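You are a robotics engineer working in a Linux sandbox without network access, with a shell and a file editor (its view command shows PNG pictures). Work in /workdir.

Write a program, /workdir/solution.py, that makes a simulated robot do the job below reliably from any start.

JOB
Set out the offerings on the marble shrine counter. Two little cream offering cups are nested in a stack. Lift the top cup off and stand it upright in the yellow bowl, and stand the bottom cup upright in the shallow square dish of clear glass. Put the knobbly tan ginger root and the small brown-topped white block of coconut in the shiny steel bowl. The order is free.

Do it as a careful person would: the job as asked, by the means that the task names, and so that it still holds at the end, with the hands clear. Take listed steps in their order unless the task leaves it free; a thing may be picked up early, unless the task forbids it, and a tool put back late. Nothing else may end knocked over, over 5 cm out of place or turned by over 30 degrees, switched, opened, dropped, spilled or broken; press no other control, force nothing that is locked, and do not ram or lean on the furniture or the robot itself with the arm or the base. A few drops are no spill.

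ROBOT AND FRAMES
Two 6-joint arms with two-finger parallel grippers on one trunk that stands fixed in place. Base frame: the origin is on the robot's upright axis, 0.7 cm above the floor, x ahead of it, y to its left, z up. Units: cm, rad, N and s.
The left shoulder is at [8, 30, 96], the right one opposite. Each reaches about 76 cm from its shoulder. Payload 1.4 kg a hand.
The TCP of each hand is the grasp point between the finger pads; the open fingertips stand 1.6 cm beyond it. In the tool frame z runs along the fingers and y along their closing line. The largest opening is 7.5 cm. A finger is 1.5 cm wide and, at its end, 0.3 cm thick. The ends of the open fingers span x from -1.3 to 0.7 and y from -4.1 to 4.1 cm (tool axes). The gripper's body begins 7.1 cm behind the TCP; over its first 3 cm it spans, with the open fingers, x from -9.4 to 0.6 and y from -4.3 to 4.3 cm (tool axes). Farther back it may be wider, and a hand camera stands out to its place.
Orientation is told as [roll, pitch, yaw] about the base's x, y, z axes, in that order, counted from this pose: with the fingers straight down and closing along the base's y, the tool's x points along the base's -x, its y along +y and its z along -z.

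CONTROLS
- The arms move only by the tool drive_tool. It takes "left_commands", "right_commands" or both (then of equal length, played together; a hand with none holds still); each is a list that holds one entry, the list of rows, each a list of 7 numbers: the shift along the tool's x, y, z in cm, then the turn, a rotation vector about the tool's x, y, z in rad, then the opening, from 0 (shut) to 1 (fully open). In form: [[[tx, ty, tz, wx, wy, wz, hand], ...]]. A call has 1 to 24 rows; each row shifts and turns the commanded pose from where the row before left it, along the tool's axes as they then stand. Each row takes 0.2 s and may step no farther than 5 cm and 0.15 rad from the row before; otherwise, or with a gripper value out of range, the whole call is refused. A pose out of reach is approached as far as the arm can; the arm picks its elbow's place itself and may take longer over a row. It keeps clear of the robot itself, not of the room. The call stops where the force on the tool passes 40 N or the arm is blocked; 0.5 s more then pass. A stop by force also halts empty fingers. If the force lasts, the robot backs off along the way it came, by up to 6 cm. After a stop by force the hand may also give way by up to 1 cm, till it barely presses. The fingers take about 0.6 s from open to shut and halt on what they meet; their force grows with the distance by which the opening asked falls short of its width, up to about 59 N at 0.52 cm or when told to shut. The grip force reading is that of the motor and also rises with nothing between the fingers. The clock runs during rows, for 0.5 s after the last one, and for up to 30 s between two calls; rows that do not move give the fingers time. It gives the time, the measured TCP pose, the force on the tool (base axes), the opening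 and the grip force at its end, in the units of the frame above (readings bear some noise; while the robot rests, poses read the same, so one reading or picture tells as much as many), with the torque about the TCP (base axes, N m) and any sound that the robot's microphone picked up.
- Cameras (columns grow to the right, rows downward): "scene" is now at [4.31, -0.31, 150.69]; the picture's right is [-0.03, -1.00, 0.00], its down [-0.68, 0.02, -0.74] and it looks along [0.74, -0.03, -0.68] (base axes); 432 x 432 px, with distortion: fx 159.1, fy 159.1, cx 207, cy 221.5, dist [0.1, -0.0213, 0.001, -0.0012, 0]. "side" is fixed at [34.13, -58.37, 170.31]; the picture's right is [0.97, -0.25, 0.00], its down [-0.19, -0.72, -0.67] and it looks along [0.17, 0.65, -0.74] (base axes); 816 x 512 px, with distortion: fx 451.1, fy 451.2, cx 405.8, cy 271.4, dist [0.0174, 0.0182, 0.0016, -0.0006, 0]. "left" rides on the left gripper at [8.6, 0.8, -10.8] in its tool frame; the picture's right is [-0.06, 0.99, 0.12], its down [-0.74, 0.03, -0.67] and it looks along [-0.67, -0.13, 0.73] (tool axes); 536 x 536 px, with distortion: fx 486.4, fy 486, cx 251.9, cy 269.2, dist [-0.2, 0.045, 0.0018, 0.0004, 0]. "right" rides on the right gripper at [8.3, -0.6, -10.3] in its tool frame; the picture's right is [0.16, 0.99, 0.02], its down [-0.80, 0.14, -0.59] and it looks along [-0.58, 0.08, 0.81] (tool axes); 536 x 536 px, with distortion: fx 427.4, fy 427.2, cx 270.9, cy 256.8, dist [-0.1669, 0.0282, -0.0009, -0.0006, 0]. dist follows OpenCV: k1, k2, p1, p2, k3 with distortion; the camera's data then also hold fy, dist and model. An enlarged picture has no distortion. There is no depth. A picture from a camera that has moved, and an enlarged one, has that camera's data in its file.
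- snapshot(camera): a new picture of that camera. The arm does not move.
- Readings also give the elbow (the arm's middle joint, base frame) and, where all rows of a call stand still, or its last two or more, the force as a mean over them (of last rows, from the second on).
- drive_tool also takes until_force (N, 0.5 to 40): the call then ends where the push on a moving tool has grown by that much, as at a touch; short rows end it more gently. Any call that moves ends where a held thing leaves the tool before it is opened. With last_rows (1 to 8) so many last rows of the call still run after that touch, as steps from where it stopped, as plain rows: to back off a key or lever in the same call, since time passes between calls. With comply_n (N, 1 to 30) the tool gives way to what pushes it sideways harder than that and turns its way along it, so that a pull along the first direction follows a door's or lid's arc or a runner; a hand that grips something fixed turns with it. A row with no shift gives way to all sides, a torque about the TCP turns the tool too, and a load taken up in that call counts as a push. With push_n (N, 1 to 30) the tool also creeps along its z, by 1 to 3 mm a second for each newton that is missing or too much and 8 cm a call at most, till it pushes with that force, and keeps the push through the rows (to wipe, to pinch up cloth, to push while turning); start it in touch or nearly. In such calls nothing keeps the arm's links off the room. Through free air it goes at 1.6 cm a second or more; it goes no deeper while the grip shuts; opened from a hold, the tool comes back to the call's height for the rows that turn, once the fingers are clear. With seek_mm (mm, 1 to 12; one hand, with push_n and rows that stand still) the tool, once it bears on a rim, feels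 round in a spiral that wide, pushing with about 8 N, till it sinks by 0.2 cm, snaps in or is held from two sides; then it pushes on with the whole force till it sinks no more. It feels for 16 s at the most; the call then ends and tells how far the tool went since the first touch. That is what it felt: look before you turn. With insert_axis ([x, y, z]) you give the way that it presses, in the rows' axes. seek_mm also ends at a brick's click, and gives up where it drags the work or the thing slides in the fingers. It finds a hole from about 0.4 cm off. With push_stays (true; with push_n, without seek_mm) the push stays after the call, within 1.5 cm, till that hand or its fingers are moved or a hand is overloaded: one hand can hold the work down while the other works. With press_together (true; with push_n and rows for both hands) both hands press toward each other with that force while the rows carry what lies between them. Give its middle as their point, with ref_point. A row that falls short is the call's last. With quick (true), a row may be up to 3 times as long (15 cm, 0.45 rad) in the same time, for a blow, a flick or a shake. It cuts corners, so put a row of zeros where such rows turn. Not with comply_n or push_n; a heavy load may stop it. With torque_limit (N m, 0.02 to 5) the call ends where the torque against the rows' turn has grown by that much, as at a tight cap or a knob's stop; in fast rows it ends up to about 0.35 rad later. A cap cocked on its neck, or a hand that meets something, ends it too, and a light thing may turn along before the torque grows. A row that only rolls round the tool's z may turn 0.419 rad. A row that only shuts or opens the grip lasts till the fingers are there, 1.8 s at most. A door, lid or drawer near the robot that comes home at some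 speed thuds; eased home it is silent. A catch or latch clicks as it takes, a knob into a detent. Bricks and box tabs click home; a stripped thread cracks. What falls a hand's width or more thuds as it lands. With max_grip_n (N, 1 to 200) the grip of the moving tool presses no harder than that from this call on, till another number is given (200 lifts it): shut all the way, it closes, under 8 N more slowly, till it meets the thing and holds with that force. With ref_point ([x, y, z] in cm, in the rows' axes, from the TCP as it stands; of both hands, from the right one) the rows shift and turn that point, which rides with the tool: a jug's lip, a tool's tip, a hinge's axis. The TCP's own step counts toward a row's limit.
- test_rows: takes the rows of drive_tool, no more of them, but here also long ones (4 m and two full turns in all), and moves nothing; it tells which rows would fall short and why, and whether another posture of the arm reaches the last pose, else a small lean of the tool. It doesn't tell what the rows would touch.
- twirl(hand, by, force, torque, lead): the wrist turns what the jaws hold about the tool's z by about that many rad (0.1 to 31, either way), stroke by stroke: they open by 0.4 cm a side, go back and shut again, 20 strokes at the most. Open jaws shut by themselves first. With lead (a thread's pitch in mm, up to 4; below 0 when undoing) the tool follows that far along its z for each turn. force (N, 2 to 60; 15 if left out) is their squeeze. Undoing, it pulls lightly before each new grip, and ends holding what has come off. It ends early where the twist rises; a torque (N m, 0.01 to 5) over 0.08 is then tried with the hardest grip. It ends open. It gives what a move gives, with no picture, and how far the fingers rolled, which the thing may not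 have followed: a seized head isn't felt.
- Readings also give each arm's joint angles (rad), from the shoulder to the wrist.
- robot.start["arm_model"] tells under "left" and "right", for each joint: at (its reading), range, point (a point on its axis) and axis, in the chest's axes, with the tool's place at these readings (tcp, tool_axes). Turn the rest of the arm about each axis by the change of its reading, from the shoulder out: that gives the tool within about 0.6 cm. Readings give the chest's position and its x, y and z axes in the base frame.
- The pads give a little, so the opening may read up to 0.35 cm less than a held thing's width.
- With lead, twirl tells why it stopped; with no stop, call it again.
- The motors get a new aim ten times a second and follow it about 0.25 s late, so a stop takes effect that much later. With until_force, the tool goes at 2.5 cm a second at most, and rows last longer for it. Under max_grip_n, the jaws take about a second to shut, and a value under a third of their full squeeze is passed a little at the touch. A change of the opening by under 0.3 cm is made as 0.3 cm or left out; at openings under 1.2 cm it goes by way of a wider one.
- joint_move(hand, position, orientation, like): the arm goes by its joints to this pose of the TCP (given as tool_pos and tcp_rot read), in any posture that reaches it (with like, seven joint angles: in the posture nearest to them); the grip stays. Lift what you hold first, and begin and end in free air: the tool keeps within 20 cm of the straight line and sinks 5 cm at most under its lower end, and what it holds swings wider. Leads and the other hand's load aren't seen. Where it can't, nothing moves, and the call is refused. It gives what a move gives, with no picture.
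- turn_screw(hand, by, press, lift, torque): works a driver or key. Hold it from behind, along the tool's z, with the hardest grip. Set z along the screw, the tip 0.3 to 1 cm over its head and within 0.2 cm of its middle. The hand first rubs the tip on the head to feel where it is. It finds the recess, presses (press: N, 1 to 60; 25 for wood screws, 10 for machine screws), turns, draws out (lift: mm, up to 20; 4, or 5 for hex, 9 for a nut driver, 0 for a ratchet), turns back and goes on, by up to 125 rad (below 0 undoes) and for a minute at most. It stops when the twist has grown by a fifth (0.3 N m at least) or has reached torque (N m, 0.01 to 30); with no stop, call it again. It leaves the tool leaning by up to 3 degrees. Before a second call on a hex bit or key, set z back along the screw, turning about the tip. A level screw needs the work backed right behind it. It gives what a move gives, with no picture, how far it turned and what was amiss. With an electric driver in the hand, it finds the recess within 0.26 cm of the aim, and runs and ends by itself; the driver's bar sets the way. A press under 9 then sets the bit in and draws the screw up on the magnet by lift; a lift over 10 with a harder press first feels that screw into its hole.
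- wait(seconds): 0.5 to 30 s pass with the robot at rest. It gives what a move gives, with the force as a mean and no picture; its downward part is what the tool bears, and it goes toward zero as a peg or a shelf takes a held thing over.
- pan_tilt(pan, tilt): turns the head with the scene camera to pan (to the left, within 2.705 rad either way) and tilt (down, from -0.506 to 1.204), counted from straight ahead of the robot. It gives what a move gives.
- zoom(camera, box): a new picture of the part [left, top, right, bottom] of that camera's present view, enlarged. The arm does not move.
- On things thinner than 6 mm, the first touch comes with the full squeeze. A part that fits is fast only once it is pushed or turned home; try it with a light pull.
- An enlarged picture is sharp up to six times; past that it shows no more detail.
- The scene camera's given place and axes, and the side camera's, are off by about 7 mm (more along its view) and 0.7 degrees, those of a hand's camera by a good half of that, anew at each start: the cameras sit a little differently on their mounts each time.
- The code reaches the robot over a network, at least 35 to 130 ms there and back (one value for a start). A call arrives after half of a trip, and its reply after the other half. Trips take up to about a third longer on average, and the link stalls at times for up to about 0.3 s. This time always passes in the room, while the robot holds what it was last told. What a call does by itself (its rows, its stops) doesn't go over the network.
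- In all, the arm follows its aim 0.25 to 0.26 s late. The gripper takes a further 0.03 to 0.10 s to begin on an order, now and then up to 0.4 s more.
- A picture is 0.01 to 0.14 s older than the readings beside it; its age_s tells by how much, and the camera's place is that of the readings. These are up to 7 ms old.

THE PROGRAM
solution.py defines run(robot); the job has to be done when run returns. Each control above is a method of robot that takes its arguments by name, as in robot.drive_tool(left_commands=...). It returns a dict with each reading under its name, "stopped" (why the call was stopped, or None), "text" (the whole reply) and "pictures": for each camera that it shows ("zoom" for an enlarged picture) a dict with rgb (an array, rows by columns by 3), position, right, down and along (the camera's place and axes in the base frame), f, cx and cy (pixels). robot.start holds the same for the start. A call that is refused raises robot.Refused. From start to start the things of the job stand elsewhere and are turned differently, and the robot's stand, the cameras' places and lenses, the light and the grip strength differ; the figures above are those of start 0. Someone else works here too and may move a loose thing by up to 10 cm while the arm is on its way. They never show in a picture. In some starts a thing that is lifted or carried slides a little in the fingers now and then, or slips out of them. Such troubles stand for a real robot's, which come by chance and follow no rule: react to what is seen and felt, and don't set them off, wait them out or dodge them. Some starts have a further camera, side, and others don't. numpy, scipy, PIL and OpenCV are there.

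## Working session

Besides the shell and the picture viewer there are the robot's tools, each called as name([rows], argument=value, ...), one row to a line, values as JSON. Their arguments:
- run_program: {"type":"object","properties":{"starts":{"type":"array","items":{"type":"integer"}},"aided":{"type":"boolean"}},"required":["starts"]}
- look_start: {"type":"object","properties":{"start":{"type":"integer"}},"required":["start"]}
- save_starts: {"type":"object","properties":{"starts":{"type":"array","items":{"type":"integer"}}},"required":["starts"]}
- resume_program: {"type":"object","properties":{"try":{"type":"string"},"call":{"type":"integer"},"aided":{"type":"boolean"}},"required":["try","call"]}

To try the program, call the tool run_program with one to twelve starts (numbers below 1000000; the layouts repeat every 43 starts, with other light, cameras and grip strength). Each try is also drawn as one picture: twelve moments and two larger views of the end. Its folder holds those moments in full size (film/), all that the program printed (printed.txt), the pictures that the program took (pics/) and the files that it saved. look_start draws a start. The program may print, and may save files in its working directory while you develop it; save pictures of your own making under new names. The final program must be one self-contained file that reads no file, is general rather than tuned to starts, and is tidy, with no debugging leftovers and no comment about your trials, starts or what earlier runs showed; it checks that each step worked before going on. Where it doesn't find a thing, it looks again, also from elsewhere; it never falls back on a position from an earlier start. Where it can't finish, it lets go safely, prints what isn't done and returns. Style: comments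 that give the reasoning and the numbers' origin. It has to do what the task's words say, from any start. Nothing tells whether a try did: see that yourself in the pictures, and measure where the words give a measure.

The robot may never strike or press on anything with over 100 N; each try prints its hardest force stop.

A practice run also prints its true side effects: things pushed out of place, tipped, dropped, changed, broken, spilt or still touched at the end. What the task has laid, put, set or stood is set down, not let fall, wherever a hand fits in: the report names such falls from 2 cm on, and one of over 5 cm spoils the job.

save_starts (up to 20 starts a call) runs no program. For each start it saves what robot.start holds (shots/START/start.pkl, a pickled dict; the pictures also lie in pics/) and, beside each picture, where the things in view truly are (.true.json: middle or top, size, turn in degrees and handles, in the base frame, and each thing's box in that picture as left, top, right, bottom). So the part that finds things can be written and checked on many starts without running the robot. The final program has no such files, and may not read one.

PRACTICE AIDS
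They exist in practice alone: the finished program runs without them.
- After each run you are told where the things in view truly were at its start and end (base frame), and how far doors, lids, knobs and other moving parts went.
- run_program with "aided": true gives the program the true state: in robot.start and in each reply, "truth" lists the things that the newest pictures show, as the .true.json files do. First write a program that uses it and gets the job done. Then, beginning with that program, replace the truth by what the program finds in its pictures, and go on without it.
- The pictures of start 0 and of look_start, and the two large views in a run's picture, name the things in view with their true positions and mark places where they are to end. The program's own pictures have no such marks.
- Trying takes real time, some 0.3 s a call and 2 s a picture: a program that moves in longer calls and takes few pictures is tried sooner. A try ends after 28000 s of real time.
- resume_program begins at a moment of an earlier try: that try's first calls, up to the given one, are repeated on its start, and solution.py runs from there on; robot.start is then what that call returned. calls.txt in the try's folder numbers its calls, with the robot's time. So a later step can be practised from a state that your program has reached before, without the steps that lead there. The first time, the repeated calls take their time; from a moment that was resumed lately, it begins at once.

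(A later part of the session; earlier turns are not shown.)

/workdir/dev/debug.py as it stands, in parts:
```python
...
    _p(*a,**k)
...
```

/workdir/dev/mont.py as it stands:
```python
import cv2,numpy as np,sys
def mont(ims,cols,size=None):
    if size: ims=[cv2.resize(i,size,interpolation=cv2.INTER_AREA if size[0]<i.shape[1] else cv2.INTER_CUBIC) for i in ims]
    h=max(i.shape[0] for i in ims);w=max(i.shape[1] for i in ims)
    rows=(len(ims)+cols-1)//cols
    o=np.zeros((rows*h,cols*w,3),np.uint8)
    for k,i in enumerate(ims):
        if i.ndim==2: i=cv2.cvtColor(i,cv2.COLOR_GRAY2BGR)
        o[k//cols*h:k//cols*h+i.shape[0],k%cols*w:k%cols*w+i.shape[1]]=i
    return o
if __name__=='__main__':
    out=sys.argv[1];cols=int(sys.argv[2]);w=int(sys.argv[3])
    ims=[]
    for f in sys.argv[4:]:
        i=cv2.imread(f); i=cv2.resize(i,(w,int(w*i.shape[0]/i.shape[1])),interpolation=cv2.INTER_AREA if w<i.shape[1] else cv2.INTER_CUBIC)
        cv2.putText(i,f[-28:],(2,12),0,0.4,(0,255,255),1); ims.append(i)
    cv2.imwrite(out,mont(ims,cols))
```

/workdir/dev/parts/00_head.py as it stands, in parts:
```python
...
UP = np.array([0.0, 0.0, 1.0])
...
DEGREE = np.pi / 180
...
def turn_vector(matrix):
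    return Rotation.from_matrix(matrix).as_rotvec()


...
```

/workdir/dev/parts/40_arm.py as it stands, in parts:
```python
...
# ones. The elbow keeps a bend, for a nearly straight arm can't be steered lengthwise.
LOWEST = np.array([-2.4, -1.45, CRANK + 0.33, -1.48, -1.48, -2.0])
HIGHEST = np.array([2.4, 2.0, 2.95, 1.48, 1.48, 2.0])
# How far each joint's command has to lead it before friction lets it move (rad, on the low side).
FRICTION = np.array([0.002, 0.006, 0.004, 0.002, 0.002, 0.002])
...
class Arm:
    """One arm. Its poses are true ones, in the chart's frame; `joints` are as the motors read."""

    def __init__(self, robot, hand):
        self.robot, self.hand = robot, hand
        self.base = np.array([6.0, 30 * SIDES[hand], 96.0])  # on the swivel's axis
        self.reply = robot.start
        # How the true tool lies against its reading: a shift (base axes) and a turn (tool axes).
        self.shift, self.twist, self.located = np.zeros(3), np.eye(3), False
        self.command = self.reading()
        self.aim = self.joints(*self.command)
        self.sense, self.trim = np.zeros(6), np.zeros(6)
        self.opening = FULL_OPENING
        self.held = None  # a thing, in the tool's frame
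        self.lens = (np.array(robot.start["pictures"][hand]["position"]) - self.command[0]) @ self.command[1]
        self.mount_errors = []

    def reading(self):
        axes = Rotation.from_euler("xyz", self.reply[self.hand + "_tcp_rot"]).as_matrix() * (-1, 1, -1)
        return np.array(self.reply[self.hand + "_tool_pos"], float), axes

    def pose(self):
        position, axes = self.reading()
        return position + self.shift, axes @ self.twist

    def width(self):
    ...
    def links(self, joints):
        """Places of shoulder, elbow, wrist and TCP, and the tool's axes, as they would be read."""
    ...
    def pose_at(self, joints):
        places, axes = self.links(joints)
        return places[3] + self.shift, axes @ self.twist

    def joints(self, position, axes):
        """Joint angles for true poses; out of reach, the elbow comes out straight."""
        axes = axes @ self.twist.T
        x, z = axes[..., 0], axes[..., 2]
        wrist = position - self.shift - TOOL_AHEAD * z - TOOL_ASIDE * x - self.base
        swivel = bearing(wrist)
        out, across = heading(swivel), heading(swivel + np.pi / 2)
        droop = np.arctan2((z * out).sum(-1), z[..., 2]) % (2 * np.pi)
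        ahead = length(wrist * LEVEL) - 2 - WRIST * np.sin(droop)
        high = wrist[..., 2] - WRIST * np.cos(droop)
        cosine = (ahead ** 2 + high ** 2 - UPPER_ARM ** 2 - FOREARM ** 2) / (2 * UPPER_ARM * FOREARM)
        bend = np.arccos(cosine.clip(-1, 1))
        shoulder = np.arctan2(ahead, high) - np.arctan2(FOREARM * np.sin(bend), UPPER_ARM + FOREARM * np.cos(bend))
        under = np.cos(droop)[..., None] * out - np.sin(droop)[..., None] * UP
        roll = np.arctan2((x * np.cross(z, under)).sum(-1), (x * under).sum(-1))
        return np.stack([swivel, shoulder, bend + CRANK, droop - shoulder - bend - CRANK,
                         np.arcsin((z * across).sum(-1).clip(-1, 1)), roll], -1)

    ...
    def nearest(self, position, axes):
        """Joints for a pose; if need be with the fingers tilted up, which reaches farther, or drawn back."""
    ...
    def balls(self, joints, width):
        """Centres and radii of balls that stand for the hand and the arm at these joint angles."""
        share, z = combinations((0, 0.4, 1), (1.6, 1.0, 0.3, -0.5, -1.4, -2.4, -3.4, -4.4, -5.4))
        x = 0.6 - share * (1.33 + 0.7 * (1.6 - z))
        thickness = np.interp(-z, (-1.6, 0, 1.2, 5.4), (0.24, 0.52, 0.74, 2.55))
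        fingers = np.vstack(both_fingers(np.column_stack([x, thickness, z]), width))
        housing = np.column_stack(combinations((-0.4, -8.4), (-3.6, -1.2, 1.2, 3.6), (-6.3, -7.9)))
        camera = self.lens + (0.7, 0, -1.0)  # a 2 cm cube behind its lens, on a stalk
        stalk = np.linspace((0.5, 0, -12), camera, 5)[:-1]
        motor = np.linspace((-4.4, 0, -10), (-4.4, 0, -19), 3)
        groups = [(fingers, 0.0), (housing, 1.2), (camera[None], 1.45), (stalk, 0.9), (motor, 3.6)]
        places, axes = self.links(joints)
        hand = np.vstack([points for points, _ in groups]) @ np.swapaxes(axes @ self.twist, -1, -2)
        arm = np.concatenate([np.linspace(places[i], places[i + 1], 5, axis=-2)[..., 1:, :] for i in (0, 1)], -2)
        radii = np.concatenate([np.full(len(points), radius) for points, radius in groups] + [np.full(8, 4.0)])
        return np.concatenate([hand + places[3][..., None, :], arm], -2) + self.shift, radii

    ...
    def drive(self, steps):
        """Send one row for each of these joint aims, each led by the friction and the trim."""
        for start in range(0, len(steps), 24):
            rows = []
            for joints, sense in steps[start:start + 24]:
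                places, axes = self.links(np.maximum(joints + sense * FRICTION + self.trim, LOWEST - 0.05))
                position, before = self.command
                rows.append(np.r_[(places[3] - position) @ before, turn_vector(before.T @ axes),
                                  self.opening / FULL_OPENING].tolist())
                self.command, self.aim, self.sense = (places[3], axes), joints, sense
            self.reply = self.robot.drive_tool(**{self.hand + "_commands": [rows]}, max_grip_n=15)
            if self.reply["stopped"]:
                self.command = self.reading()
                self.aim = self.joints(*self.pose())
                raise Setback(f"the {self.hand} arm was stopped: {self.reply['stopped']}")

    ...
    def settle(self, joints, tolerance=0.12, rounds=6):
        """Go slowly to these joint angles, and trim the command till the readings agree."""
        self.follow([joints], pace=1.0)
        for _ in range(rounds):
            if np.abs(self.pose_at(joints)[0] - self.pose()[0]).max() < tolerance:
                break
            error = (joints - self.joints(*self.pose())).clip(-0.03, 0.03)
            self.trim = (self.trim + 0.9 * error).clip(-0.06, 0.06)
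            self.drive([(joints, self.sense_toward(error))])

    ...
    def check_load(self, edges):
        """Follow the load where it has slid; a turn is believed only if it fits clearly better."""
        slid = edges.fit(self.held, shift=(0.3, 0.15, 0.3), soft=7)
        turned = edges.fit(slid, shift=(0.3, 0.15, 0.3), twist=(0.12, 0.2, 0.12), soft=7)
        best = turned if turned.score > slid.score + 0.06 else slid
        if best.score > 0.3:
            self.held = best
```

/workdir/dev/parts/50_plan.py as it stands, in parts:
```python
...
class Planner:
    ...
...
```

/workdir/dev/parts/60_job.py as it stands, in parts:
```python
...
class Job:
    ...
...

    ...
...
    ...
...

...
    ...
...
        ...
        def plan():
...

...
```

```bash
        positions[:, 2] += (floor - points[..., 2]).max(1)
        falls = (positions + axes @ held.middle - spots[which])[:, 2] - held.shape.height / 2
        per_cm = 4.0 if cup else 1.5
        costs = spot_costs[which] + (leans / (0.12 if cup else 0.6)) ** 2 + per_cm * falls
        best = Landing(np.inf, None, None, None)
        for rise in np.arange(0, 5.0, 0.25):  # where the hand doesn't fit in, it stops short
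            worth = np.flatnonzero((costs + per_cm * rise < best.cost) & (falls + rise < (3.0 if cup else 4.6)))
            totals = costs[worth] + per_cm * rise + self.strain(positions[worth] + rise * UP, axes[worth],
                                                                width + RELEASE)
            if len(worth) and totals.min() < best.cost:
                i = worth[np.argmin(totals)]
                best = Landing(totals.min(), positions[i] + rise * UP, axes[i], falls[i] + rise)
        return best

    def transfer(self, thing, spots, spot_costs):
        """The grasp and the landing that go best together: (cost, grasp, landing)."""
        best = np.inf, None, None
        for grasp in self.grasps(thing):
            if grasp.cost + 0.3 > best[0]:
                break
            landing = self.landing(grasp.held, grasp.width, spots, spot_costs)
            if grasp.cost + landing.cost < best[0]:
                best = grasp.cost + landing.cost, grasp, landing
        return best

    def viewpoint(self, position, axes, back, width):
        """Joints for a look at `position` from about `back` cm before it, clear of everything."""
        yaw = bearing(axes[:, 2])
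        tilt = min(np.arccos(-axes[2, 2]), 42 * DEGREE)
        backs, rises = combinations(np.linspace(back, 0, 5), np.arange(0, 10.0, 1.5))
        positions = position - backs[:, None] * heading(yaw) + rises[:, None] * UP
        joints = np.array([self.arm.nearest(p, orientation(yaw, tilt)) for p in positions])
        gaps = np.minimum(*self.clearance(joints, width, self.arm.held))
        costs = rises - backs + 20 * np.maximum((1.5 if self.arm.located else 3.0) - gaps, 0)
        if self.arm.held:  # if it slips, it is to land on the counter
            costs += 20 * np.maximum(self.counter.front + 6 - positions @ self.counter.inward, 0)
        return joints[np.argmin(costs)]

    def route(self, goal, width):
        """Joint waypoints to the goal: the shortest way, up and back as need be, that keeps clear."""
        arm, ends = self.arm, np.array([self.arm.aim, goal])
        end_places, end_axes = arm.pose_at(ends)
        end_gaps = np.minimum(*self.clearance(ends, width, arm.held))
        margin = 1.8 if arm.located else 3.0

        def leg_cost(start, end):
            joints = np.linspace(start, end, 2 + int(np.abs(end - start).max() / 0.04))
            places = arm.pose_at(joints)[0]
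            # Near its ends, a way need be no clearer than they are.
            wanted = np.minimum(margin, (end_gaps + 0.2 * length(places[:, None] - end_places)).min(1) - 0.1)
            lack = np.maximum(wanted - np.minimum(*self.clearance(joints, width, arm.held)), 0).max()
            if arm.held:
                lack += 0.1 * np.maximum(self.counter.front + 4 - places @ self.counter.inward, 0).mean()
            return length(np.diff(places, axis=0)).sum() + 40 * lack

        offsets = list(itertools.product((0, 3, 6, 10, 15), (0, 6, 13, 22)))
        firsts, lasts = ([arm.nearest(place + rise * UP - back * heading(end[0]), axes) for rise, back in offsets
                          if length((place - arm.base) * LEVEL) - back > 20 or not back]
                         for end, place, axes in zip(ends, end_places, end_axes))
        firsts = [(leg_cost(ends[0], joints), arm.pose_at(joints)[0], joints) for joints in firsts]
        lasts = [(leg_cost(joints, ends[1]), arm.pose_at(joints)[0], joints) for joints in lasts]
        pairs = [(a[0] + b[0], length(a[1] - b[1]), a[2], b[2]) for a in firsts for b in lasts]
        best, way = np.inf, None
        for cost, span, first, last in sorted(pairs, key=lambda pair: pair[0] + pair[1]):
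            if cost + span < best - 0.5:
                cost += leg_cost(first, last)
                if cost < best:
                    best, way = cost, [first, last, goal]
        return way

    def go(self, goal):
        self.arm.follow(self.route(goal, max(self.arm.opening, self.arm.width())))


EOF
cat > parts/60_job.py <<'EOF'
# ------------------------------------------------------------------- the job

class Job:
    def __init__(self, robot):
        self.robot = robot
        self.arms = [Arm(robot, hand) for hand in SIDES]
        self.things, self.ornaments = {}, []
        self.wide = self.counter = self.chart = None

    def parked(self, arm):
        side = SIDES[arm.hand]
        return arm.joints(np.array([23, 13 * side, 103]) + arm.shift,
                          orientation(-45 * DEGREE * side, 60 * DEGREE) @ arm.twist)

    def fold_arms(self):
        for arm in self.arms:
            position, axes = arm.pose()
            raised = np.array([min(position[0], 37.5), position[1], max(position[2], 100.5)])
            arm.follow([arm.joints(raised, axes), self.parked(arm)])

    def enlargements(self):
        counter, pictures = self.counter, []
        for along in np.linspace(-0.8, 0.8, 5) * SPAN:
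            corners = [counter.leftward * (along + aside) + counter.inward * depth + counter.z * UP
                       for aside in (-15, 15) for depth in (counter.front - 6, counter.back + 8)]
            uv = self.wide.project(np.array(corners)).clip(0, self.wide.rgb.shape[1::-1])
            if np.ptp(uv, axis=0).min() > 12:
                box = np.r_[uv.min(0), uv.max(0)].astype(int).tolist()
                pictures.append(Picture.of(self.robot.zoom(camera="scene", box=box)["pictures"]["zoom"]))
        return pictures

    def first_look(self):
        self.wide = Picture.of(self.robot.snapshot(camera="scene")["pictures"]["scene"])
        z = self.arms[0].base[2]
        yaw = counter_heading(self.wide, bearing(self.wide.axes[:, 2]), z)
        self.counter = find_counter([self.wide], yaw, z, 3, self.arms)
        pictures = self.enlargements()
        survey = Survey(pictures, self.counter, self.arms)
        scale = np.mean([survey.find(kind)[0].scale for kind in ("yellow", "steel")])
        eye = self.wide.position[2]
        self.counter = find_counter(pictures, yaw, eye - (eye - z) / scale, 8, self.arms)
        survey = Survey(pictures, self.counter, self.arms)
        for kind in ("yellow", "steel", "glass", "stack", "coconut", "ginger"):
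            self.things[kind] = survey.find(kind)[0]
        self.things["top cup"] = self.things.pop("stack")
        self.ornaments = survey.ornaments(self.things.values())
        self.chart = survey.chart(self.things.values())

    def update(self):
        survey = Survey(self.enlargements(), self.counter, self.arms)
        for name, thing in self.things.items():
            again = survey.refit(thing)
            if again.score < 0.45:
                again = (survey.find(thing.kind, lambda places: length((places - thing.place) * LEVEL) < 13,
                                     thing.place[2]) or [thing])[0]
            self.things[name] = again
        self.chart = survey.chart(self.things.values())

    def planner(self, arm, *but):
        others = [thing for name, thing in self.things.items() if name not in but]
        return Planner(arm, self.counter, others + self.ornaments)

    def spots(self, arm, name):
        home = self.things[HOMES[name]]
        way = bearing(home.place - arm.base)
        if name in FOODS:
            short, aside = combinations((-1.0, 0, 1.2, 2.4, 3.4), (-1.7, 0, 1.7))
            costs = 0.05 * short ** 2 + 0.8 * (aside == 0)
        else:
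            room = home.shape.top[1, 0] * home.scale - SHAPES["cup"].wall[0, 0]
            short, aside = combinations(np.array([-0.5, -0.25, 0, 0.25, 0.5, 0.7]) * room, [0.0])
            costs = 3 * (short / room) ** 2
        spots = (home.at_height(home.shape.floor) - short[:, None] * heading(way)
                 + aside[:, None] * heading(way + np.pi / 2))
        return spots, costs

    def confirm(self, arm, name):
        """Look from the hand; the thing must be where it is thought to be. Gives how far it was off."""
        edges, thing = arm.look(self.chart), self.things[name]
        yaw = 0.08 if thing.kind in FOODS else 0.02 * thing.shape.square
        seen = edges.fit(thing, shift=(0.35, 0.35, 0.12), twist=(0, 0, yaw), soft=6)
        if seen.score < 0.35:
            raise Setback(f"the {name} isn't where it was")
        error = seen.place - thing.place
        arm.shift = arm.shift - error * UP
        self.things[name] = seen.moved(-error * UP)
        return error * LEVEL

    def pick(self, arm, name, grasp):
        around = self.planner(arm)
        arm.opening = FULL_OPENING
        around.go(around.viewpoint(grasp.position + 7 * UP, grasp.axes, 7, FULL_OPENING))
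        self.confirm(arm, name)
        _, grasp, _ = self.planner(arm, name).transfer(self.things[name], *self.spots(arm, name))
        if not grasp:
            raise Setback(f"there is no way to take the {name}")
        arm.opening = grasp.opening
        around.go(arm.nearest(grasp.position + 3.2 * UP, grasp.axes))
        position = grasp.position + self.confirm(arm, name)
        for _ in range(3):
            arm.settle(arm.nearest(position, grasp.axes))
            position = position + self.confirm(arm, name)
            if length(position - arm.pose()[0]) < 0.25:
                break
        thing = self.things[name]
        arm.grip(0)
        if abs(arm.width() - grasp.width) > 1.2:
            raise Setback(f"the fingers missed the {name}")
        arm.held = lifted(thing).seen_from(*arm.pose())
        del self.things[name]
        if thing.kind == "stack":
            self.things["bottom cup"] = Thing("cup", thing.place, thing.axes, thing.scale)
        arm.follow([arm.nearest(position + rise * UP, grasp.axes) for rise in (2, 4.2)], pace=1.0)
        arm.look(self.chart)

    def put(self, arm, name):
        home = HOMES[name]

        def plan():
            landing = self.planner(arm).landing(arm.held, arm.width(), *self.spots(arm, name))
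            if landing.position is None:
                raise Setback(f"the {home} is out of reach")
            bottom = arm.held.moved(landing.position, landing.axes).surface[:, 2].min()
            rise = max(self.things[home].surface[:, 2].max() + 1.5 - bottom, 1.0)
            return landing, landing.position + rise * UP

        landing, above = plan()
        around = self.planner(arm)
        around.go(around.viewpoint(above + UP, landing.axes, 11, arm.width()))
        self.confirm(arm, home)
        landing, above = plan()
        self.planner(arm).go(arm.nearest(above, landing.axes))
        self.confirm(arm, home)
        landing, above = plan()
        arm.settle(arm.nearest(landing.position + 0.8 * UP, landing.axes), 0.2, 3)
        arm.settle(arm.nearest(landing.position - 0.1 * UP, landing.axes), 0.2, 2)
        arm.photo()
        self.things[name] = arm.load()
        arm.held = None
        arm.grip(arm.width() + RELEASE)
        arm.follow([arm.nearest(landing.position + 1.5 * UP, landing.axes), arm.nearest(above, landing.axes)], 1.2)

    def work(self):
        self.fold_arms()
        self.first_look()
        for name in HOMES:
            plans = [(self.planner(arm, name).transfer(self.things[name], *self.spots(arm, name)), arm)
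                     for arm in self.arms]
            (_, grasp, _), arm = min(plans, key=lambda plan: plan[0][0])
            try:
                if not grasp:
                    raise Setback(f"there is no way to take the {name}")
                self.pick(arm, name, grasp)
                self.put(arm, name)
            except Setback as setback:
                print(setback)
                if arm.held:
                    return
            self.planner(arm).go(self.parked(arm))
            self.update()


def run(robot):
    Job(robot).work()
EOF
cat > debug.py <<'EOF'


# ===== development wrappers (not part of the final program)
import pickle as _pk, time as _tm, traceback as _tb
np.set_printoptions(precision=2,suppress=True,linewidth=200)
_NM={'offering cup':'cup','yellow dish':'yellow','glass ashtray':'glass','fresh ginger root':'ginger','weighing bowl':'steel','dried coconut piece':'coconut'}
_G={'t':0,'n':0,'calls':0,'J':[],'tiles':[]}
def _log(*a):
    with open('log.txt','a') as f: print(f"{_G['calls']:3d} {_G['t']:6.1f}",*[f'{x:.2f}' if isinstance(x,(float,np.floating)) else x for x in a],file=f)
def _draw(pic,things,tag,flip=True,hidden=None):
    im=np.clip(pic.rgb,0,255).astype(np.uint8)[...,::-1].copy()
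    if hidden is not None: cv2.drawContours(im,cv2.findContours(hidden.astype(np.uint8),1,1)[0],-1,(255,128,0),1)
    for th in things:
        p,t,v=th.shape.outline(th.inward(pic.position)[None])
        for u in pic.project(th.outward(p[0][v[0]])): cv2.circle(im,tuple(int(x) for x in np.round(u).clip(-999,9999)),1,(0,0,255),-1)
    if flip: im=im[::-1,::-1].copy()
    cv2.putText(im,f"{_G['calls']} {tag}",(4,22),0,.7,(0,255,255),2);cv2.imwrite(f"{'h' if flip else 's'}{_G['calls']:03d}.jpg",im)
def _wrap(cls,name,after):
    if not hasattr(cls,name): return
    f=getattr(cls,name)
    def g(self,*a,**k):
        t0=_tm.process_time();r=f(self,*a,**k);_G['dt']=_tm.process_time()-t0;after(self,r,*a,**k);return r
    setattr(cls,name,g)
def _ori(R): return f'yaw {bearing(R[:,2])/DEGREE:.0f} tilt {np.arccos(-R[2,2])/DEGREE:.0f}'
def _lean(th): return np.arccos(np.clip(th.axes[2,2],-1,1))/DEGREE
def _fit(s,r,th,*a,**k): _G['fit']=(s,r,th)
_wrap(Edges,'fit',_fit)
_wrap(Chart,'locate',lambda s,r,*a:_G.update(loc=r is not None))
def _look(s,r,*a):
    _log('  look',s.hand[0],'reg' if _G['loc'] else 'NOREG',s.shift,turn_vector(s.twist)/DEGREE,*(['held',s.held.middle,f'lean {_lean(s.load()):.0f}',s.held.score] if s.held else []))
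    _draw(r.picture,[s.load()] if s.held else [],'look')
_wrap(Arm,'look',_look)
_c=Job.confirm
def _confirm(s,arm,name,*a,**k):
    try: return _c(s,arm,name,*a,**k)
    finally:
        E,r,th=_G['fit'];_log('  confirm',name,r.score,r.place-th.place);_draw(E.picture,[r]+([arm.load()] if arm.held else []),f'{name} {r.score:.2f}')
Job.confirm=_confirm
_wrap(Arm,'settle',lambda s,r,j,*a,**k:_log('  settle',s.pose()[0]-s.pose_at(j)[0],'trim',(s.trim*1e3).round().astype(int),'F',s.reply[s.hand+'_ft_force']))
_wrap(Arm,'grip',lambda s,r,o,*a:_log('  grip',float(o),'->',s.width(),s.reply[s.hand+'_finger_force']))
_wrap(Arm,'drive',lambda s,r,st,*a,**k:_G['J'].append((s.hand,len(st),s.aim,s.sense,s.trim,s.joints(*s.pose()))))
_wrap(Planner,'transfer',lambda s,r,th,*a,**k:_log('transfer',s.arm.hand,th.kind,f"reach {length((th.place-s.arm.base)*LEVEL)-2:.0f}",*([r[0],'grasp',r[1].cost,_ori(r[1].axes),r[1].width,'land',_ori(r[2].axes),'fall',r[2].fall] if r[1] else ['none']),f"{_G['dt']:.1f}s"))
_wrap(Survey,'__init__',lambda s,r,*a:_G.update(survey=s))
def _upd(s,r,*a,**k):
    _log('survey',f'z {s.counter.z:.1f} front {s.counter.front:.1f} back {s.counter.back:.1f}',*[f'| {n} {t.place.round(1)} {t.score:.2f}' for n,t in s.things.items()],f"{_G['dt']:.1f}s")
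    _draw(_G['survey'].view,list(s.things.values())+s.ornaments,'',False,_G['survey'].hidden)
_wrap(Job,'update',_upd);_wrap(Job,'first_look',_upd)
def _tiles(s,r,*a,**k):
    _pk.dump(dict(tiles=[(p.rgb.astype(np.uint8),p.position,p.axes,p.focal,p.centre) for p in r],counter=(s.counter.z,s.counter.yaw,s.counter.front,s.counter.back),
        things={n:(t.kind,t.place,t.axes,t.scale) for n,t in s.things.items()},truth=list(_G['truth'].values())),open(f"tiles{_G['calls']:03d}.pkl",'wb'))
_wrap(Job,'enlargements',_tiles)
class _Spy:
    def __init__(s,r): s._r=r;_G['truth']={}
    def __getattr__(s,n):
        f=getattr(s._r,n)
        if n in ('start','Refused'): return f
        def g(**k):
            r=f(**k);_G['calls']+=1;_G['t']=r.get('time_s',_G['t'])
            if r.get('stopped'): _log('STOPPED',r['stopped'])
            for key in r:
                if 'reach' in key or 'sound' in key or 'heard' in key: _log('NOTE',key,r[key])
            cups=[t for t in r.get('truth',[]) if t['name']=='offering cup']
            for t in r.get('truth',[]):
                if t['name'] in _NM:
                    key=_NM[t['name']]
                    if key=='cup':
                        if len(cups)<2: continue
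                        key+=str(cups.index(t))
                    _G['truth'][key]=t
            return r
        return g
_run=run
def print(*a,_p=print,**k):
    if 'file' not in k: _log('PRINT',*a)
    _p(*a,**k)
def run(robot):
    try: _run(_Spy(robot))
    except BaseException: _log(_tb.format_exc());raise
    finally: _pk.dump(_G['J'],open('joints.pkl','wb'));_log('end cpu',_tm.process_time())
EOF
cat > build.sh <<'EOF'
#!/bin/sh
cd /workdir/dev
if [ "$1" = final ]; then cat parts/*.py > ../solution.py; else cat parts/*.py debug.py $1 > ../solution.py; fi
python3 -m py_compile ../solution.py && wc -l ../solution.py; rm -rf ../__pycache__
EOF
chmod +x build.sh; sh build.sh
```

```text
1293 ../solution.py
```

run_program(starts=[47,48], aided=true)

```text
start 47: the program ran to its end; ended at 88 s after 62 calls; force stops 0; side effects: offering cup tipped; yellow dish tipped; yellow dish was pushed out of place; copra is still touched; picture: runs/007_start47/film.png
truly, at the start (base frame, cm): offering cup middle [56.8, -12.3, 97.5], turned 176.0 degrees; yellow dish middle [59.5, -31.5, 97.6], turned 162.0 degrees; offering cup middle [56.8, -12.3, 96.3], turned 176.0 degrees; glass ashtray middle [57.8, -46.9, 95.9], turned -122.0 degrees; fresh ginger root middle [65.0, 29.7, 95.6], turned -56.0 degrees; weighing bowl middle [57.8, 4.1, 97.3], turned -95.0 degrees; dried coconut piece middle [55.1, 22.0, 95.3], turned -145.0 degrees; incense bowl middle [64.8, 44.9, 99.1], turned -162.0 degrees; pagoda ornament middle [78.9, 20.7, 107.4], turned -172.0 degrees
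truly, at the end (base frame, cm): offering cup middle [53.3, -31.9, 96.7], turned 121.0 degrees; yellow dish middle [57.2, -31.2, 98.9], turned 132.0 degrees; offering cup middle [57.3, -31.2, 96.9], turned 167.0 degrees; glass ashtray middle [57.8, -46.9, 95.9], turned -122.0 degrees; fresh ginger root middle [65.0, 29.7, 95.6], turned -56.0 degrees; weighing bowl middle [57.8, 4.1, 97.3], turned -95.0 degrees; dried coconut piece middle [58.4, 4.5, 103.3], turned 153.0 degrees; pagoda ornament middle [78.9, 20.7, 107.4], turned -172.0 degrees; incense bowl middle [64.8, 44.9, 99.1], turned -162.0 degrees
the bottom cup isn't where it was
the steel isn't where it was

start 48: the program ran to its end; ended at 95 s after 64 calls; force stops 0; side effects: copra is still touched; picture: runs/007_start48/film.png
truly, at the start (base frame, cm): offering cup middle [53.2, -10.5, 97.2], turned 180.0 degrees; yellow dish middle [58.3, -24.3, 97.2], turned -97.0 degrees; offering cup middle [53.2, -10.5, 96.0], turned 180.0 degrees; glass ashtray middle [52.6, -44.6, 95.4], turned 105.0 degrees; fresh ginger root middle [61.6, 24.9, 95.3], turned 107.0 degrees; weighing bowl middle [66.3, -1.3, 97.0], turned -105.0 degrees; dried coconut piece middle [56.6, 15.6, 95.0], turned 39.0 degrees; incense bowl middle [58.2, 45.6, 98.7], turned 126.0 degrees; pagoda ornament middle [73.3, 31.5, 105.9], turned 140.0 degrees; pagoda ornament middle [73.5, -29.1, 108.5], turned 159.0 degrees
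truly, at the end (base frame, cm): offering cup middle [57.9, -24.5, 97.7], turned 164.0 degrees; yellow dish middle [57.9, -24.1, 97.2], turned -96.0 degrees; offering cup middle [57.9, -24.4, 96.4], turned 162.0 degrees; glass ashtray middle [52.6, -44.6, 95.4], turned 105.0 degrees; fresh ginger root middle [61.6, 24.9, 95.3], turned 107.0 degrees; weighing bowl middle [66.3, -1.3, 97.0], turned -105.0 degrees; dried coconut piece middle [66.9, -1.5, 102.3], turned -29.0 degrees; pagoda ornament middle [73.5, -29.1, 108.5], turned 159.0 degrees; pagoda ornament middle [73.3, 31.5, 105.9], turned 140.0 degrees
the bottom cup isn't where it was
the steel isn't where it was
```

```bash
cd /workdir/runs && cat 007_start48/log.txt; head -22 007_start47/log.txt; cd 007_start48; python3 ../../dev/mont.py ../../dev/m.png 5 300 h*.jpg
```

```text
  8    9.7 survey z 94.1 front 43.7 back 78.7 | yellow [ 57.  -24.8  94.1] 0.79 | steel [64.6 -1.8 94.1] 0.73 | glass [ 52.1 -45.5  94.1] 0.56 | coconut [54.7 15.  94.1] 0.70 | ginger [59.8 24.2 94.1] 0.99 | top cup [ 52.  -11.1  94.1] 0.57 7.2s
  8    9.7 transfer left stack reach 60 none 0.1s
  8    9.7 transfer right stack reach 48 0.01 grasp 0.00 yaw 22 tilt 40 4.70 land yaw 6 tilt 40 fall -0.02 0.0s
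 10   20.6   look r reg [-2.01 -0.27  1.1 ] [-1.24 -4.    0.4 ]
 10   20.6   confirm top cup 0.64 [-0.11 -0.04  0.04]
 10   20.6 transfer right stack reach 48 0.01 grasp 0.00 yaw 22 tilt 40 4.70 land yaw 6 tilt 40 fall -0.02 0.0s
 12   23.4   look r reg [-2.01 -0.2   0.88] [-1.3  -3.93  0.41]
 12   23.4   confirm top cup 0.69 [-0.05 -0.02  0.07]
 15   26.8   settle [ 0.05 -0.06 -0.02] trim [  0 -11  11 -14  -4  -3] F [5.1, 2.2, 1.6]
 16   26.8   look r reg [-1.92 -0.2   0.89] [-1.21 -3.9   0.4 ]
 16   26.8   confirm top cup 0.68 [-0.02  0.    0.07]
 17   29.6   grip 0.00 -> 4.69 10.00
 19   31.4   look r reg [-1.97 -0.33  0.88] [-1.16 -3.91  0.53] held [1.15 0.04 2.31] lean 0 0.44
 21   34.2   look r reg [-1.76 -0.56  0.98] [-1.36 -4.03  0.53] held [1.2  0.01 2.27] lean 1 0.48
 21   34.2   confirm yellow 0.75 [-0.04 -0.16 -0.04]
 23   36.4   look r reg [-1.27 -0.6   0.78] [-1.35 -3.44  0.52] held [1.14 0.01 2.31] lean 1 0.84
 23   36.4   confirm yellow 0.82 [-0.06 -0.01  0.01]
 25   39.7   settle [ 0.14 -0.15  0.19] trim [  3 -11  19 -15   1   2] F [0.5, -0.1, -0.4]
 28   42.3   settle [ 0.33 -0.08  0.92] trim [ 4 22 11 22 11  6] F [-1.6, -0.9, 4.5]
 30   43.5   grip 5.69 -> 5.68 0.00
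 37   49.9 survey z 94.1 front 43.7 back 78.7 | yellow [ 56.7 -24.7  94.1] 0.76 | steel [64.6 -1.7 94.1] 0.73 | glass [ 52.1 -45.5  94.1] 0.57 | coconut [54.7 15.  94.1] 0.72 | ginger [59.8 24.2 94.1] 1.02 | bottom cup [ 51.8 -11.2  94.1] 0.00 | top cup [ 57.2 -25.2  95.7] 0.46 1.1s
 37   49.9 transfer left cup reach 60 none 0.1s
 37   49.9 transfer right cup reach 47 -0.08 grasp 0.00 yaw 26 tilt 40 4.70 land yaw -19 tilt 40 fall -0.02 0.0s
 39   55.0   look r reg [-1.88 -0.26  0.99] [-0.93 -4.04  0.24]
 39   55.0   confirm bottom cup 0.05 [ 0.1  -0.14 -0.01]
 39   55.0 PRINT the bottom cup isn't where it was
 45   58.6 survey z 94.1 front 43.7 back 78.7 | yellow [ 56.7 -24.7  94.1] 0.77 | steel [64.6 -1.7 94.1] 0.73 | glass [ 52.1 -45.5  94.1] 0.58 | coconut [54.7 15.  94.1] 0.72 | ginger [59.8 24.2 94.1] 1.02 | bottom cup [ 51.8 -11.2  94.1] 0.00 | top cup [ 57.2 -25.2  95.7] 0.46 1.1s
 45   58.6 transfer left coconut reach 49 4.03 grasp 0.43 yaw 39 tilt 46 2.85 land yaw -28 tilt 56 fall 1.58 2.6s
 45   58.6 transfer right coconut reach 64 7.29 grasp 3.17 yaw 23 tilt 62 2.85 land yaw 11 tilt 62 fall 2.37 0.8s
 47   69.3   look l reg [-1.69 -0.22 -0.46] [-2.45  0.51 -0.05]
 47   69.3   confirm coconut 0.73 [ 0.12  0.06 -0.01]
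 47   69.3 transfer left coconut reach 49 4.53 grasp 0.39 yaw 39 tilt 44 2.85 land yaw -28 tilt 59 fall 1.74 2.9s
 49   75.7   look l reg [-1.86 -0.44 -0.64] [-2.15  1.03 -0.01]
 49   75.7   confirm coconut 0.80 [-0.01  0.01 -0.02]
 53   80.1   settle [ 0.03  0.03 -0.03] trim [ 1 -6  1 -6  2  3] F [-0.2, -1.1, -1.3]
 54   80.1   look l reg [-1.74 -0.32 -0.74] [-2.11  1.07 -0.02]
 54   80.1   confirm coconut 0.59 [-0.05 -0.04  0.04]
 56   82.4   settle [-0.1   0.02 -0.04] trim [-1 -4 -5  6  4 -1] F [-5.7, 3.6, -1.7]
 57   82.4   look l reg [-1.73 -0.19 -0.69] [-2.24  1.03 -0.09]
 57   82.4   confirm coconut 0.59 [-0.06 -0.02  0.05]
 58   86.0   grip 0.00 -> 2.78 13.90
 60   87.6   look l reg [-1.82 -0.23 -0.67] [-2.3   1.02 -0.13] held [0.76 0.03 1.21] lean 0 0.73
 62   92.2   look l reg [-1.76  0.01 -1.28] [-0.46  2.54 -2.46] held [0.78 0.02 1.14] lean 4 0.78
 62   92.2   confirm steel 0.61 [ 0.11 -0.09 -0.11]
 64   95.2   look l NOREG [-1.76  0.01 -1.17] [-0.46  2.54 -2.46] held [0.84 0.05 0.83] lean 20 0.73
 64   95.2   confirm steel 0.33 [-0.03  0.18  0.48]
 64   95.2 PRINT the steel isn't where it was
 64   95.2 end cpu 23.51
  8    9.6 survey z 95.2 front 50.0 back 85.4 | yellow [ 60.3 -31.6  95.2] 0.78 | steel [58.2  3.9 95.2] 0.70 | glass [ 59.1 -47.3  95.2] 0.50 | coconut [55.4 21.8 95.2] 0.72 | ginger [65.1 29.4 95.2] 1.01 | top cup [ 57.4 -12.5  95.2] 0.60 7.5s
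  8    9.6 transfer left stack reach 65 none 0.1s
  8    9.6 transfer right stack reach 52 0.08 grasp 0.00 yaw 19 tilt 40 4.70 land yaw -2 tilt 40 fall 0.00 0.0s
 10   20.7   look r reg [-0.12  0.12  1.65] [-1.98 -3.46 -2.11]
 10   20.7   confirm top cup 0.63 [-0.07 -0.03 -0.01]
 10   20.7 transfer right stack reach 52 0.08 grasp 0.00 yaw 23 tilt 40 4.70 land yaw -2 tilt 40 fall 0.00 0.0s
 12   23.5   look r reg [0.08 0.12 1.46] [-1.86 -3.3  -2.1 ]
 12   23.5   confirm top cup 0.64 [ 0.07  0.03 -0.03]
 14   26.1   settle [-0.02  0.02 -0.11] trim [-1 -1 -7 -2  2 -2] F [-3.8, -0.9, -3.1]
 15   26.1   look r reg [0.02 0.04 1.51] [-1.86 -3.36 -2.16]
 15   26.1   confirm top cup 0.69 [ 0.07  0.03 -0.06]
 16   28.9   grip 0.00 -> 4.62 15.50
 18   30.5   look r reg [0.29 0.15 1.39] [-1.98 -3.29 -2.08] held [1.26 0.05 2.55] lean 0 0.48
 20   33.5   look r reg [ 0.19 -0.2   1.68] [-2.3  -3.52 -1.56] held [1.24 0.02 2.57] lean 1 0.50
 20   33.5   confirm yellow 0.75 [-0.26 -0.12 -0.03]
 22   35.4   look r reg [ 0.78 -0.46  1.36] [-2.45 -3.22 -1.49] held [1.25 0.02 2.54] lean 1 0.86
 22   35.4   confirm yellow 0.80 [ 0.12 -0.17  0.01]
 26   40.2   settle [0.37 0.05 0.7 ] trim [ 3 18 29 40 -1 -1] F [3.9, -0.2, 8.9]
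 29   42.7   settle [ 0.58 -0.04  0.65] trim [ 2 59 36 60 -1 -1] F [-3.7, -0.9, 9.4]
 31   44.0   grip 5.52 -> 5.46 0.10
 38   50.6 survey z 95.2 front 50.0 back 85.4 | yellow [ 60.1 -31.9  95.2] 0.80 | steel [58.2  3.9 95.2] 0.69 | glass [ 59.1 -47.3  95.2] 0.52 | coconut [55.4 21.8 95.2] 0.72 | ginger [65.1 29.4 95.2] 1.06 | bottom cup [ 57.4 -12.5  95.2] 0.00 | top cup [ 57.5 -31.   96.5] 0.58 1.5s
 38   50.6 transfer left cup reach 65 none 0.0s
```

View /workdir/dev/m.png

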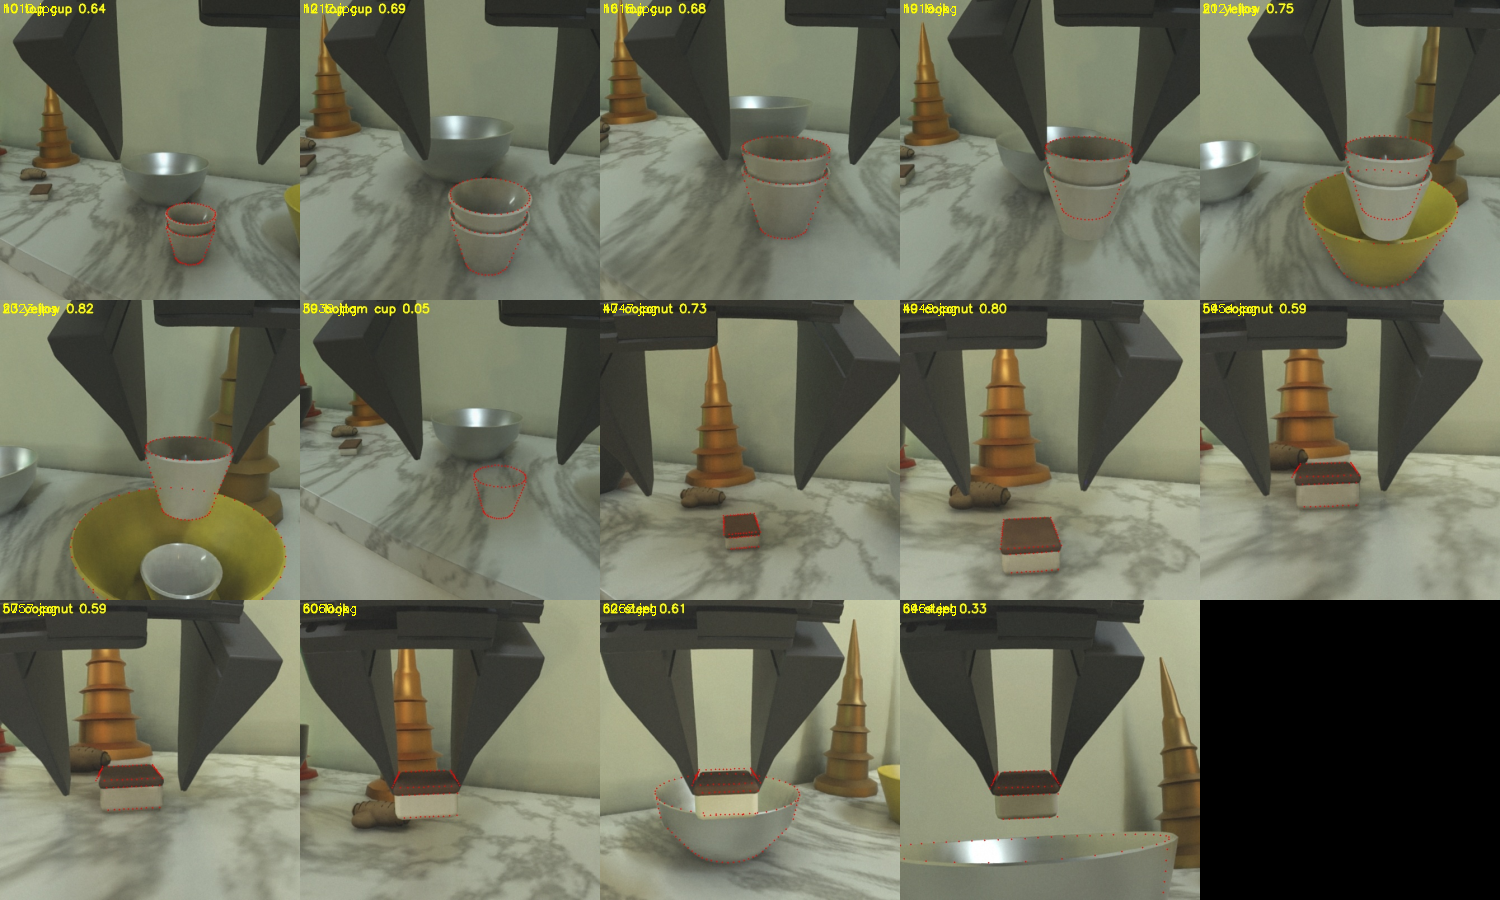

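```bash
cd /workdir/dev && python3 - <<'EOF'
s=open('parts/40_arm.py').read()
s=s.replace('''    """One arm. Its poses are true ones, in the chart's frame; `joints` are as the motors read."""''','''    """One arm. Its poses and joint angles are the true ones, in the chart's frame, not those read."""''')
s=s.replace('''        # How the true tool lies against its reading: a shift (base axes) and a turn (tool axes).
        self.shift, self.twist, self.located = np.zeros(3), np.eye(3), False
''','''        # The true tool differs from its reading as by errors of the wrist's joints and a shift.
        self.shift, self.wrist_error, self.located = np.zeros(3), np.zeros(6), False
''')
s=s.replace('''    def pose(self):
        position, axes = self.reading()
        return position + self.shift, axes @ self.twist
''','''    def measured(self):
        position, axes = self.reading()
        return self.joints(position + self.shift, axes) + self.wrist_error

    def pose(self):
        return self.pose_at(self.measured())

    def correct(self, position, axes):
        """Take this as the tool's present pose."""
        joints = self.measured()
        turns = least_squares(lambda x: turn_vector(axes.T @ self.links(joints + np.r_[0, 0, 0, x])[1]), np.zeros(3))
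        change = np.r_[0, 0, 0, turns.x]
        self.wrist_error, self.aim = self.wrist_error + change, self.aim + change
        self.shift = self.shift + position - self.pose()[0]
        self.located = True
''')
s=s.replace("return places[3] + self.shift, axes @ self.twist","return places[3] + self.shift, axes")
s=s.replace("        axes = axes @ self.twist.T\n","")
s=s.replace("np.swapaxes(axes @ self.twist, -1, -2)","np.swapaxes(axes, -1, -2)")
s=s.replace('''                places, axes = self.links(np.maximum(joints + sense * FRICTION + self.trim, LOWEST - 0.05))
''','''                led = joints - self.wrist_error + sense * FRICTION + self.trim
                places, axes = self.links(led.clip(LOWEST - 0.06, HIGHEST + 0.06))
''')
s=s.replace("self.aim = self.joints(*self.pose())","self.aim = self.measured()")
s=s.replace("(joints - self.joints(*self.pose()))","(joints - self.measured())")
s=s.replace('''            position, axes = self.reading()
            self.shift, self.twist, self.located = found[0] - position, axes.T @ found[1], True
''','''            self.correct(*found)
''')
s=s.replace("-1.48, -1.48, -2.0","-1.44, -1.44, -1.95").replace("1.48, 1.48, 2.0","1.44, 1.44, 1.95")
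s=s.replace('''        best = turned if turned.score > slid.score + 0.06 else slid''','''        best = turned if slid.kind == "cup" and turned.score > slid.score + 0.06 else slid''')
open('parts/40_arm.py','w').write(s)
s=open('parts/60_job.py').read()
s=s.replace(" @ arm.twist)",") + arm.wrist_error")
open('parts/60_job.py','w').write(s)
s=open('debug.py').read()
s=s.replace("turn_vector(s.twist)/DEGREE","s.wrist_error[3:]/DEGREE")
open('debug.py','w').write(s)
EOF
cat > x1.py <<'EOF'
def _work(self):
    self.fold_arms();self.first_look();name='top cup'
    plans = [(self.planner(arm, name).transfer(self.things[name], *self.spots(arm, name)), arm) for arm in self.arms]
    (_, grasp, _), arm = min(plans, key=lambda plan: plan[0][0])
    f=arm.follow
    def follow(w,pace=3.0):
        if not arm.held: return f(w,pace)
        arm.follow=f
        p,R=arm.pose()
        def tell(tag):
            r=self.robot.snapshot(camera=arm.hand)
            print(tag,arm.reply['time_s'],(arm.pose()[0]-p).round(2),[t['centre'] for t in r['truth'] if 'cup' in t['name']])
        tell('grip')
        arm.settle(arm.nearest(p+1.0*UP,R),.2,3);tell('lift')
        for i in range(9):
            arm.reply=self.robot.wait(seconds=1.0 if i<6 else 5);tell('wait')
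        arm.settle(arm.nearest(p+2*UP,R),.2,3);tell('lift')
        raise SystemExit
    arm.follow=follow
    try: self.pick(arm,name,grasp)
    except SystemExit: pass
Job.work=_work
EOF
sh build.sh x1.py
```

```text
1326 ../solution.py
```

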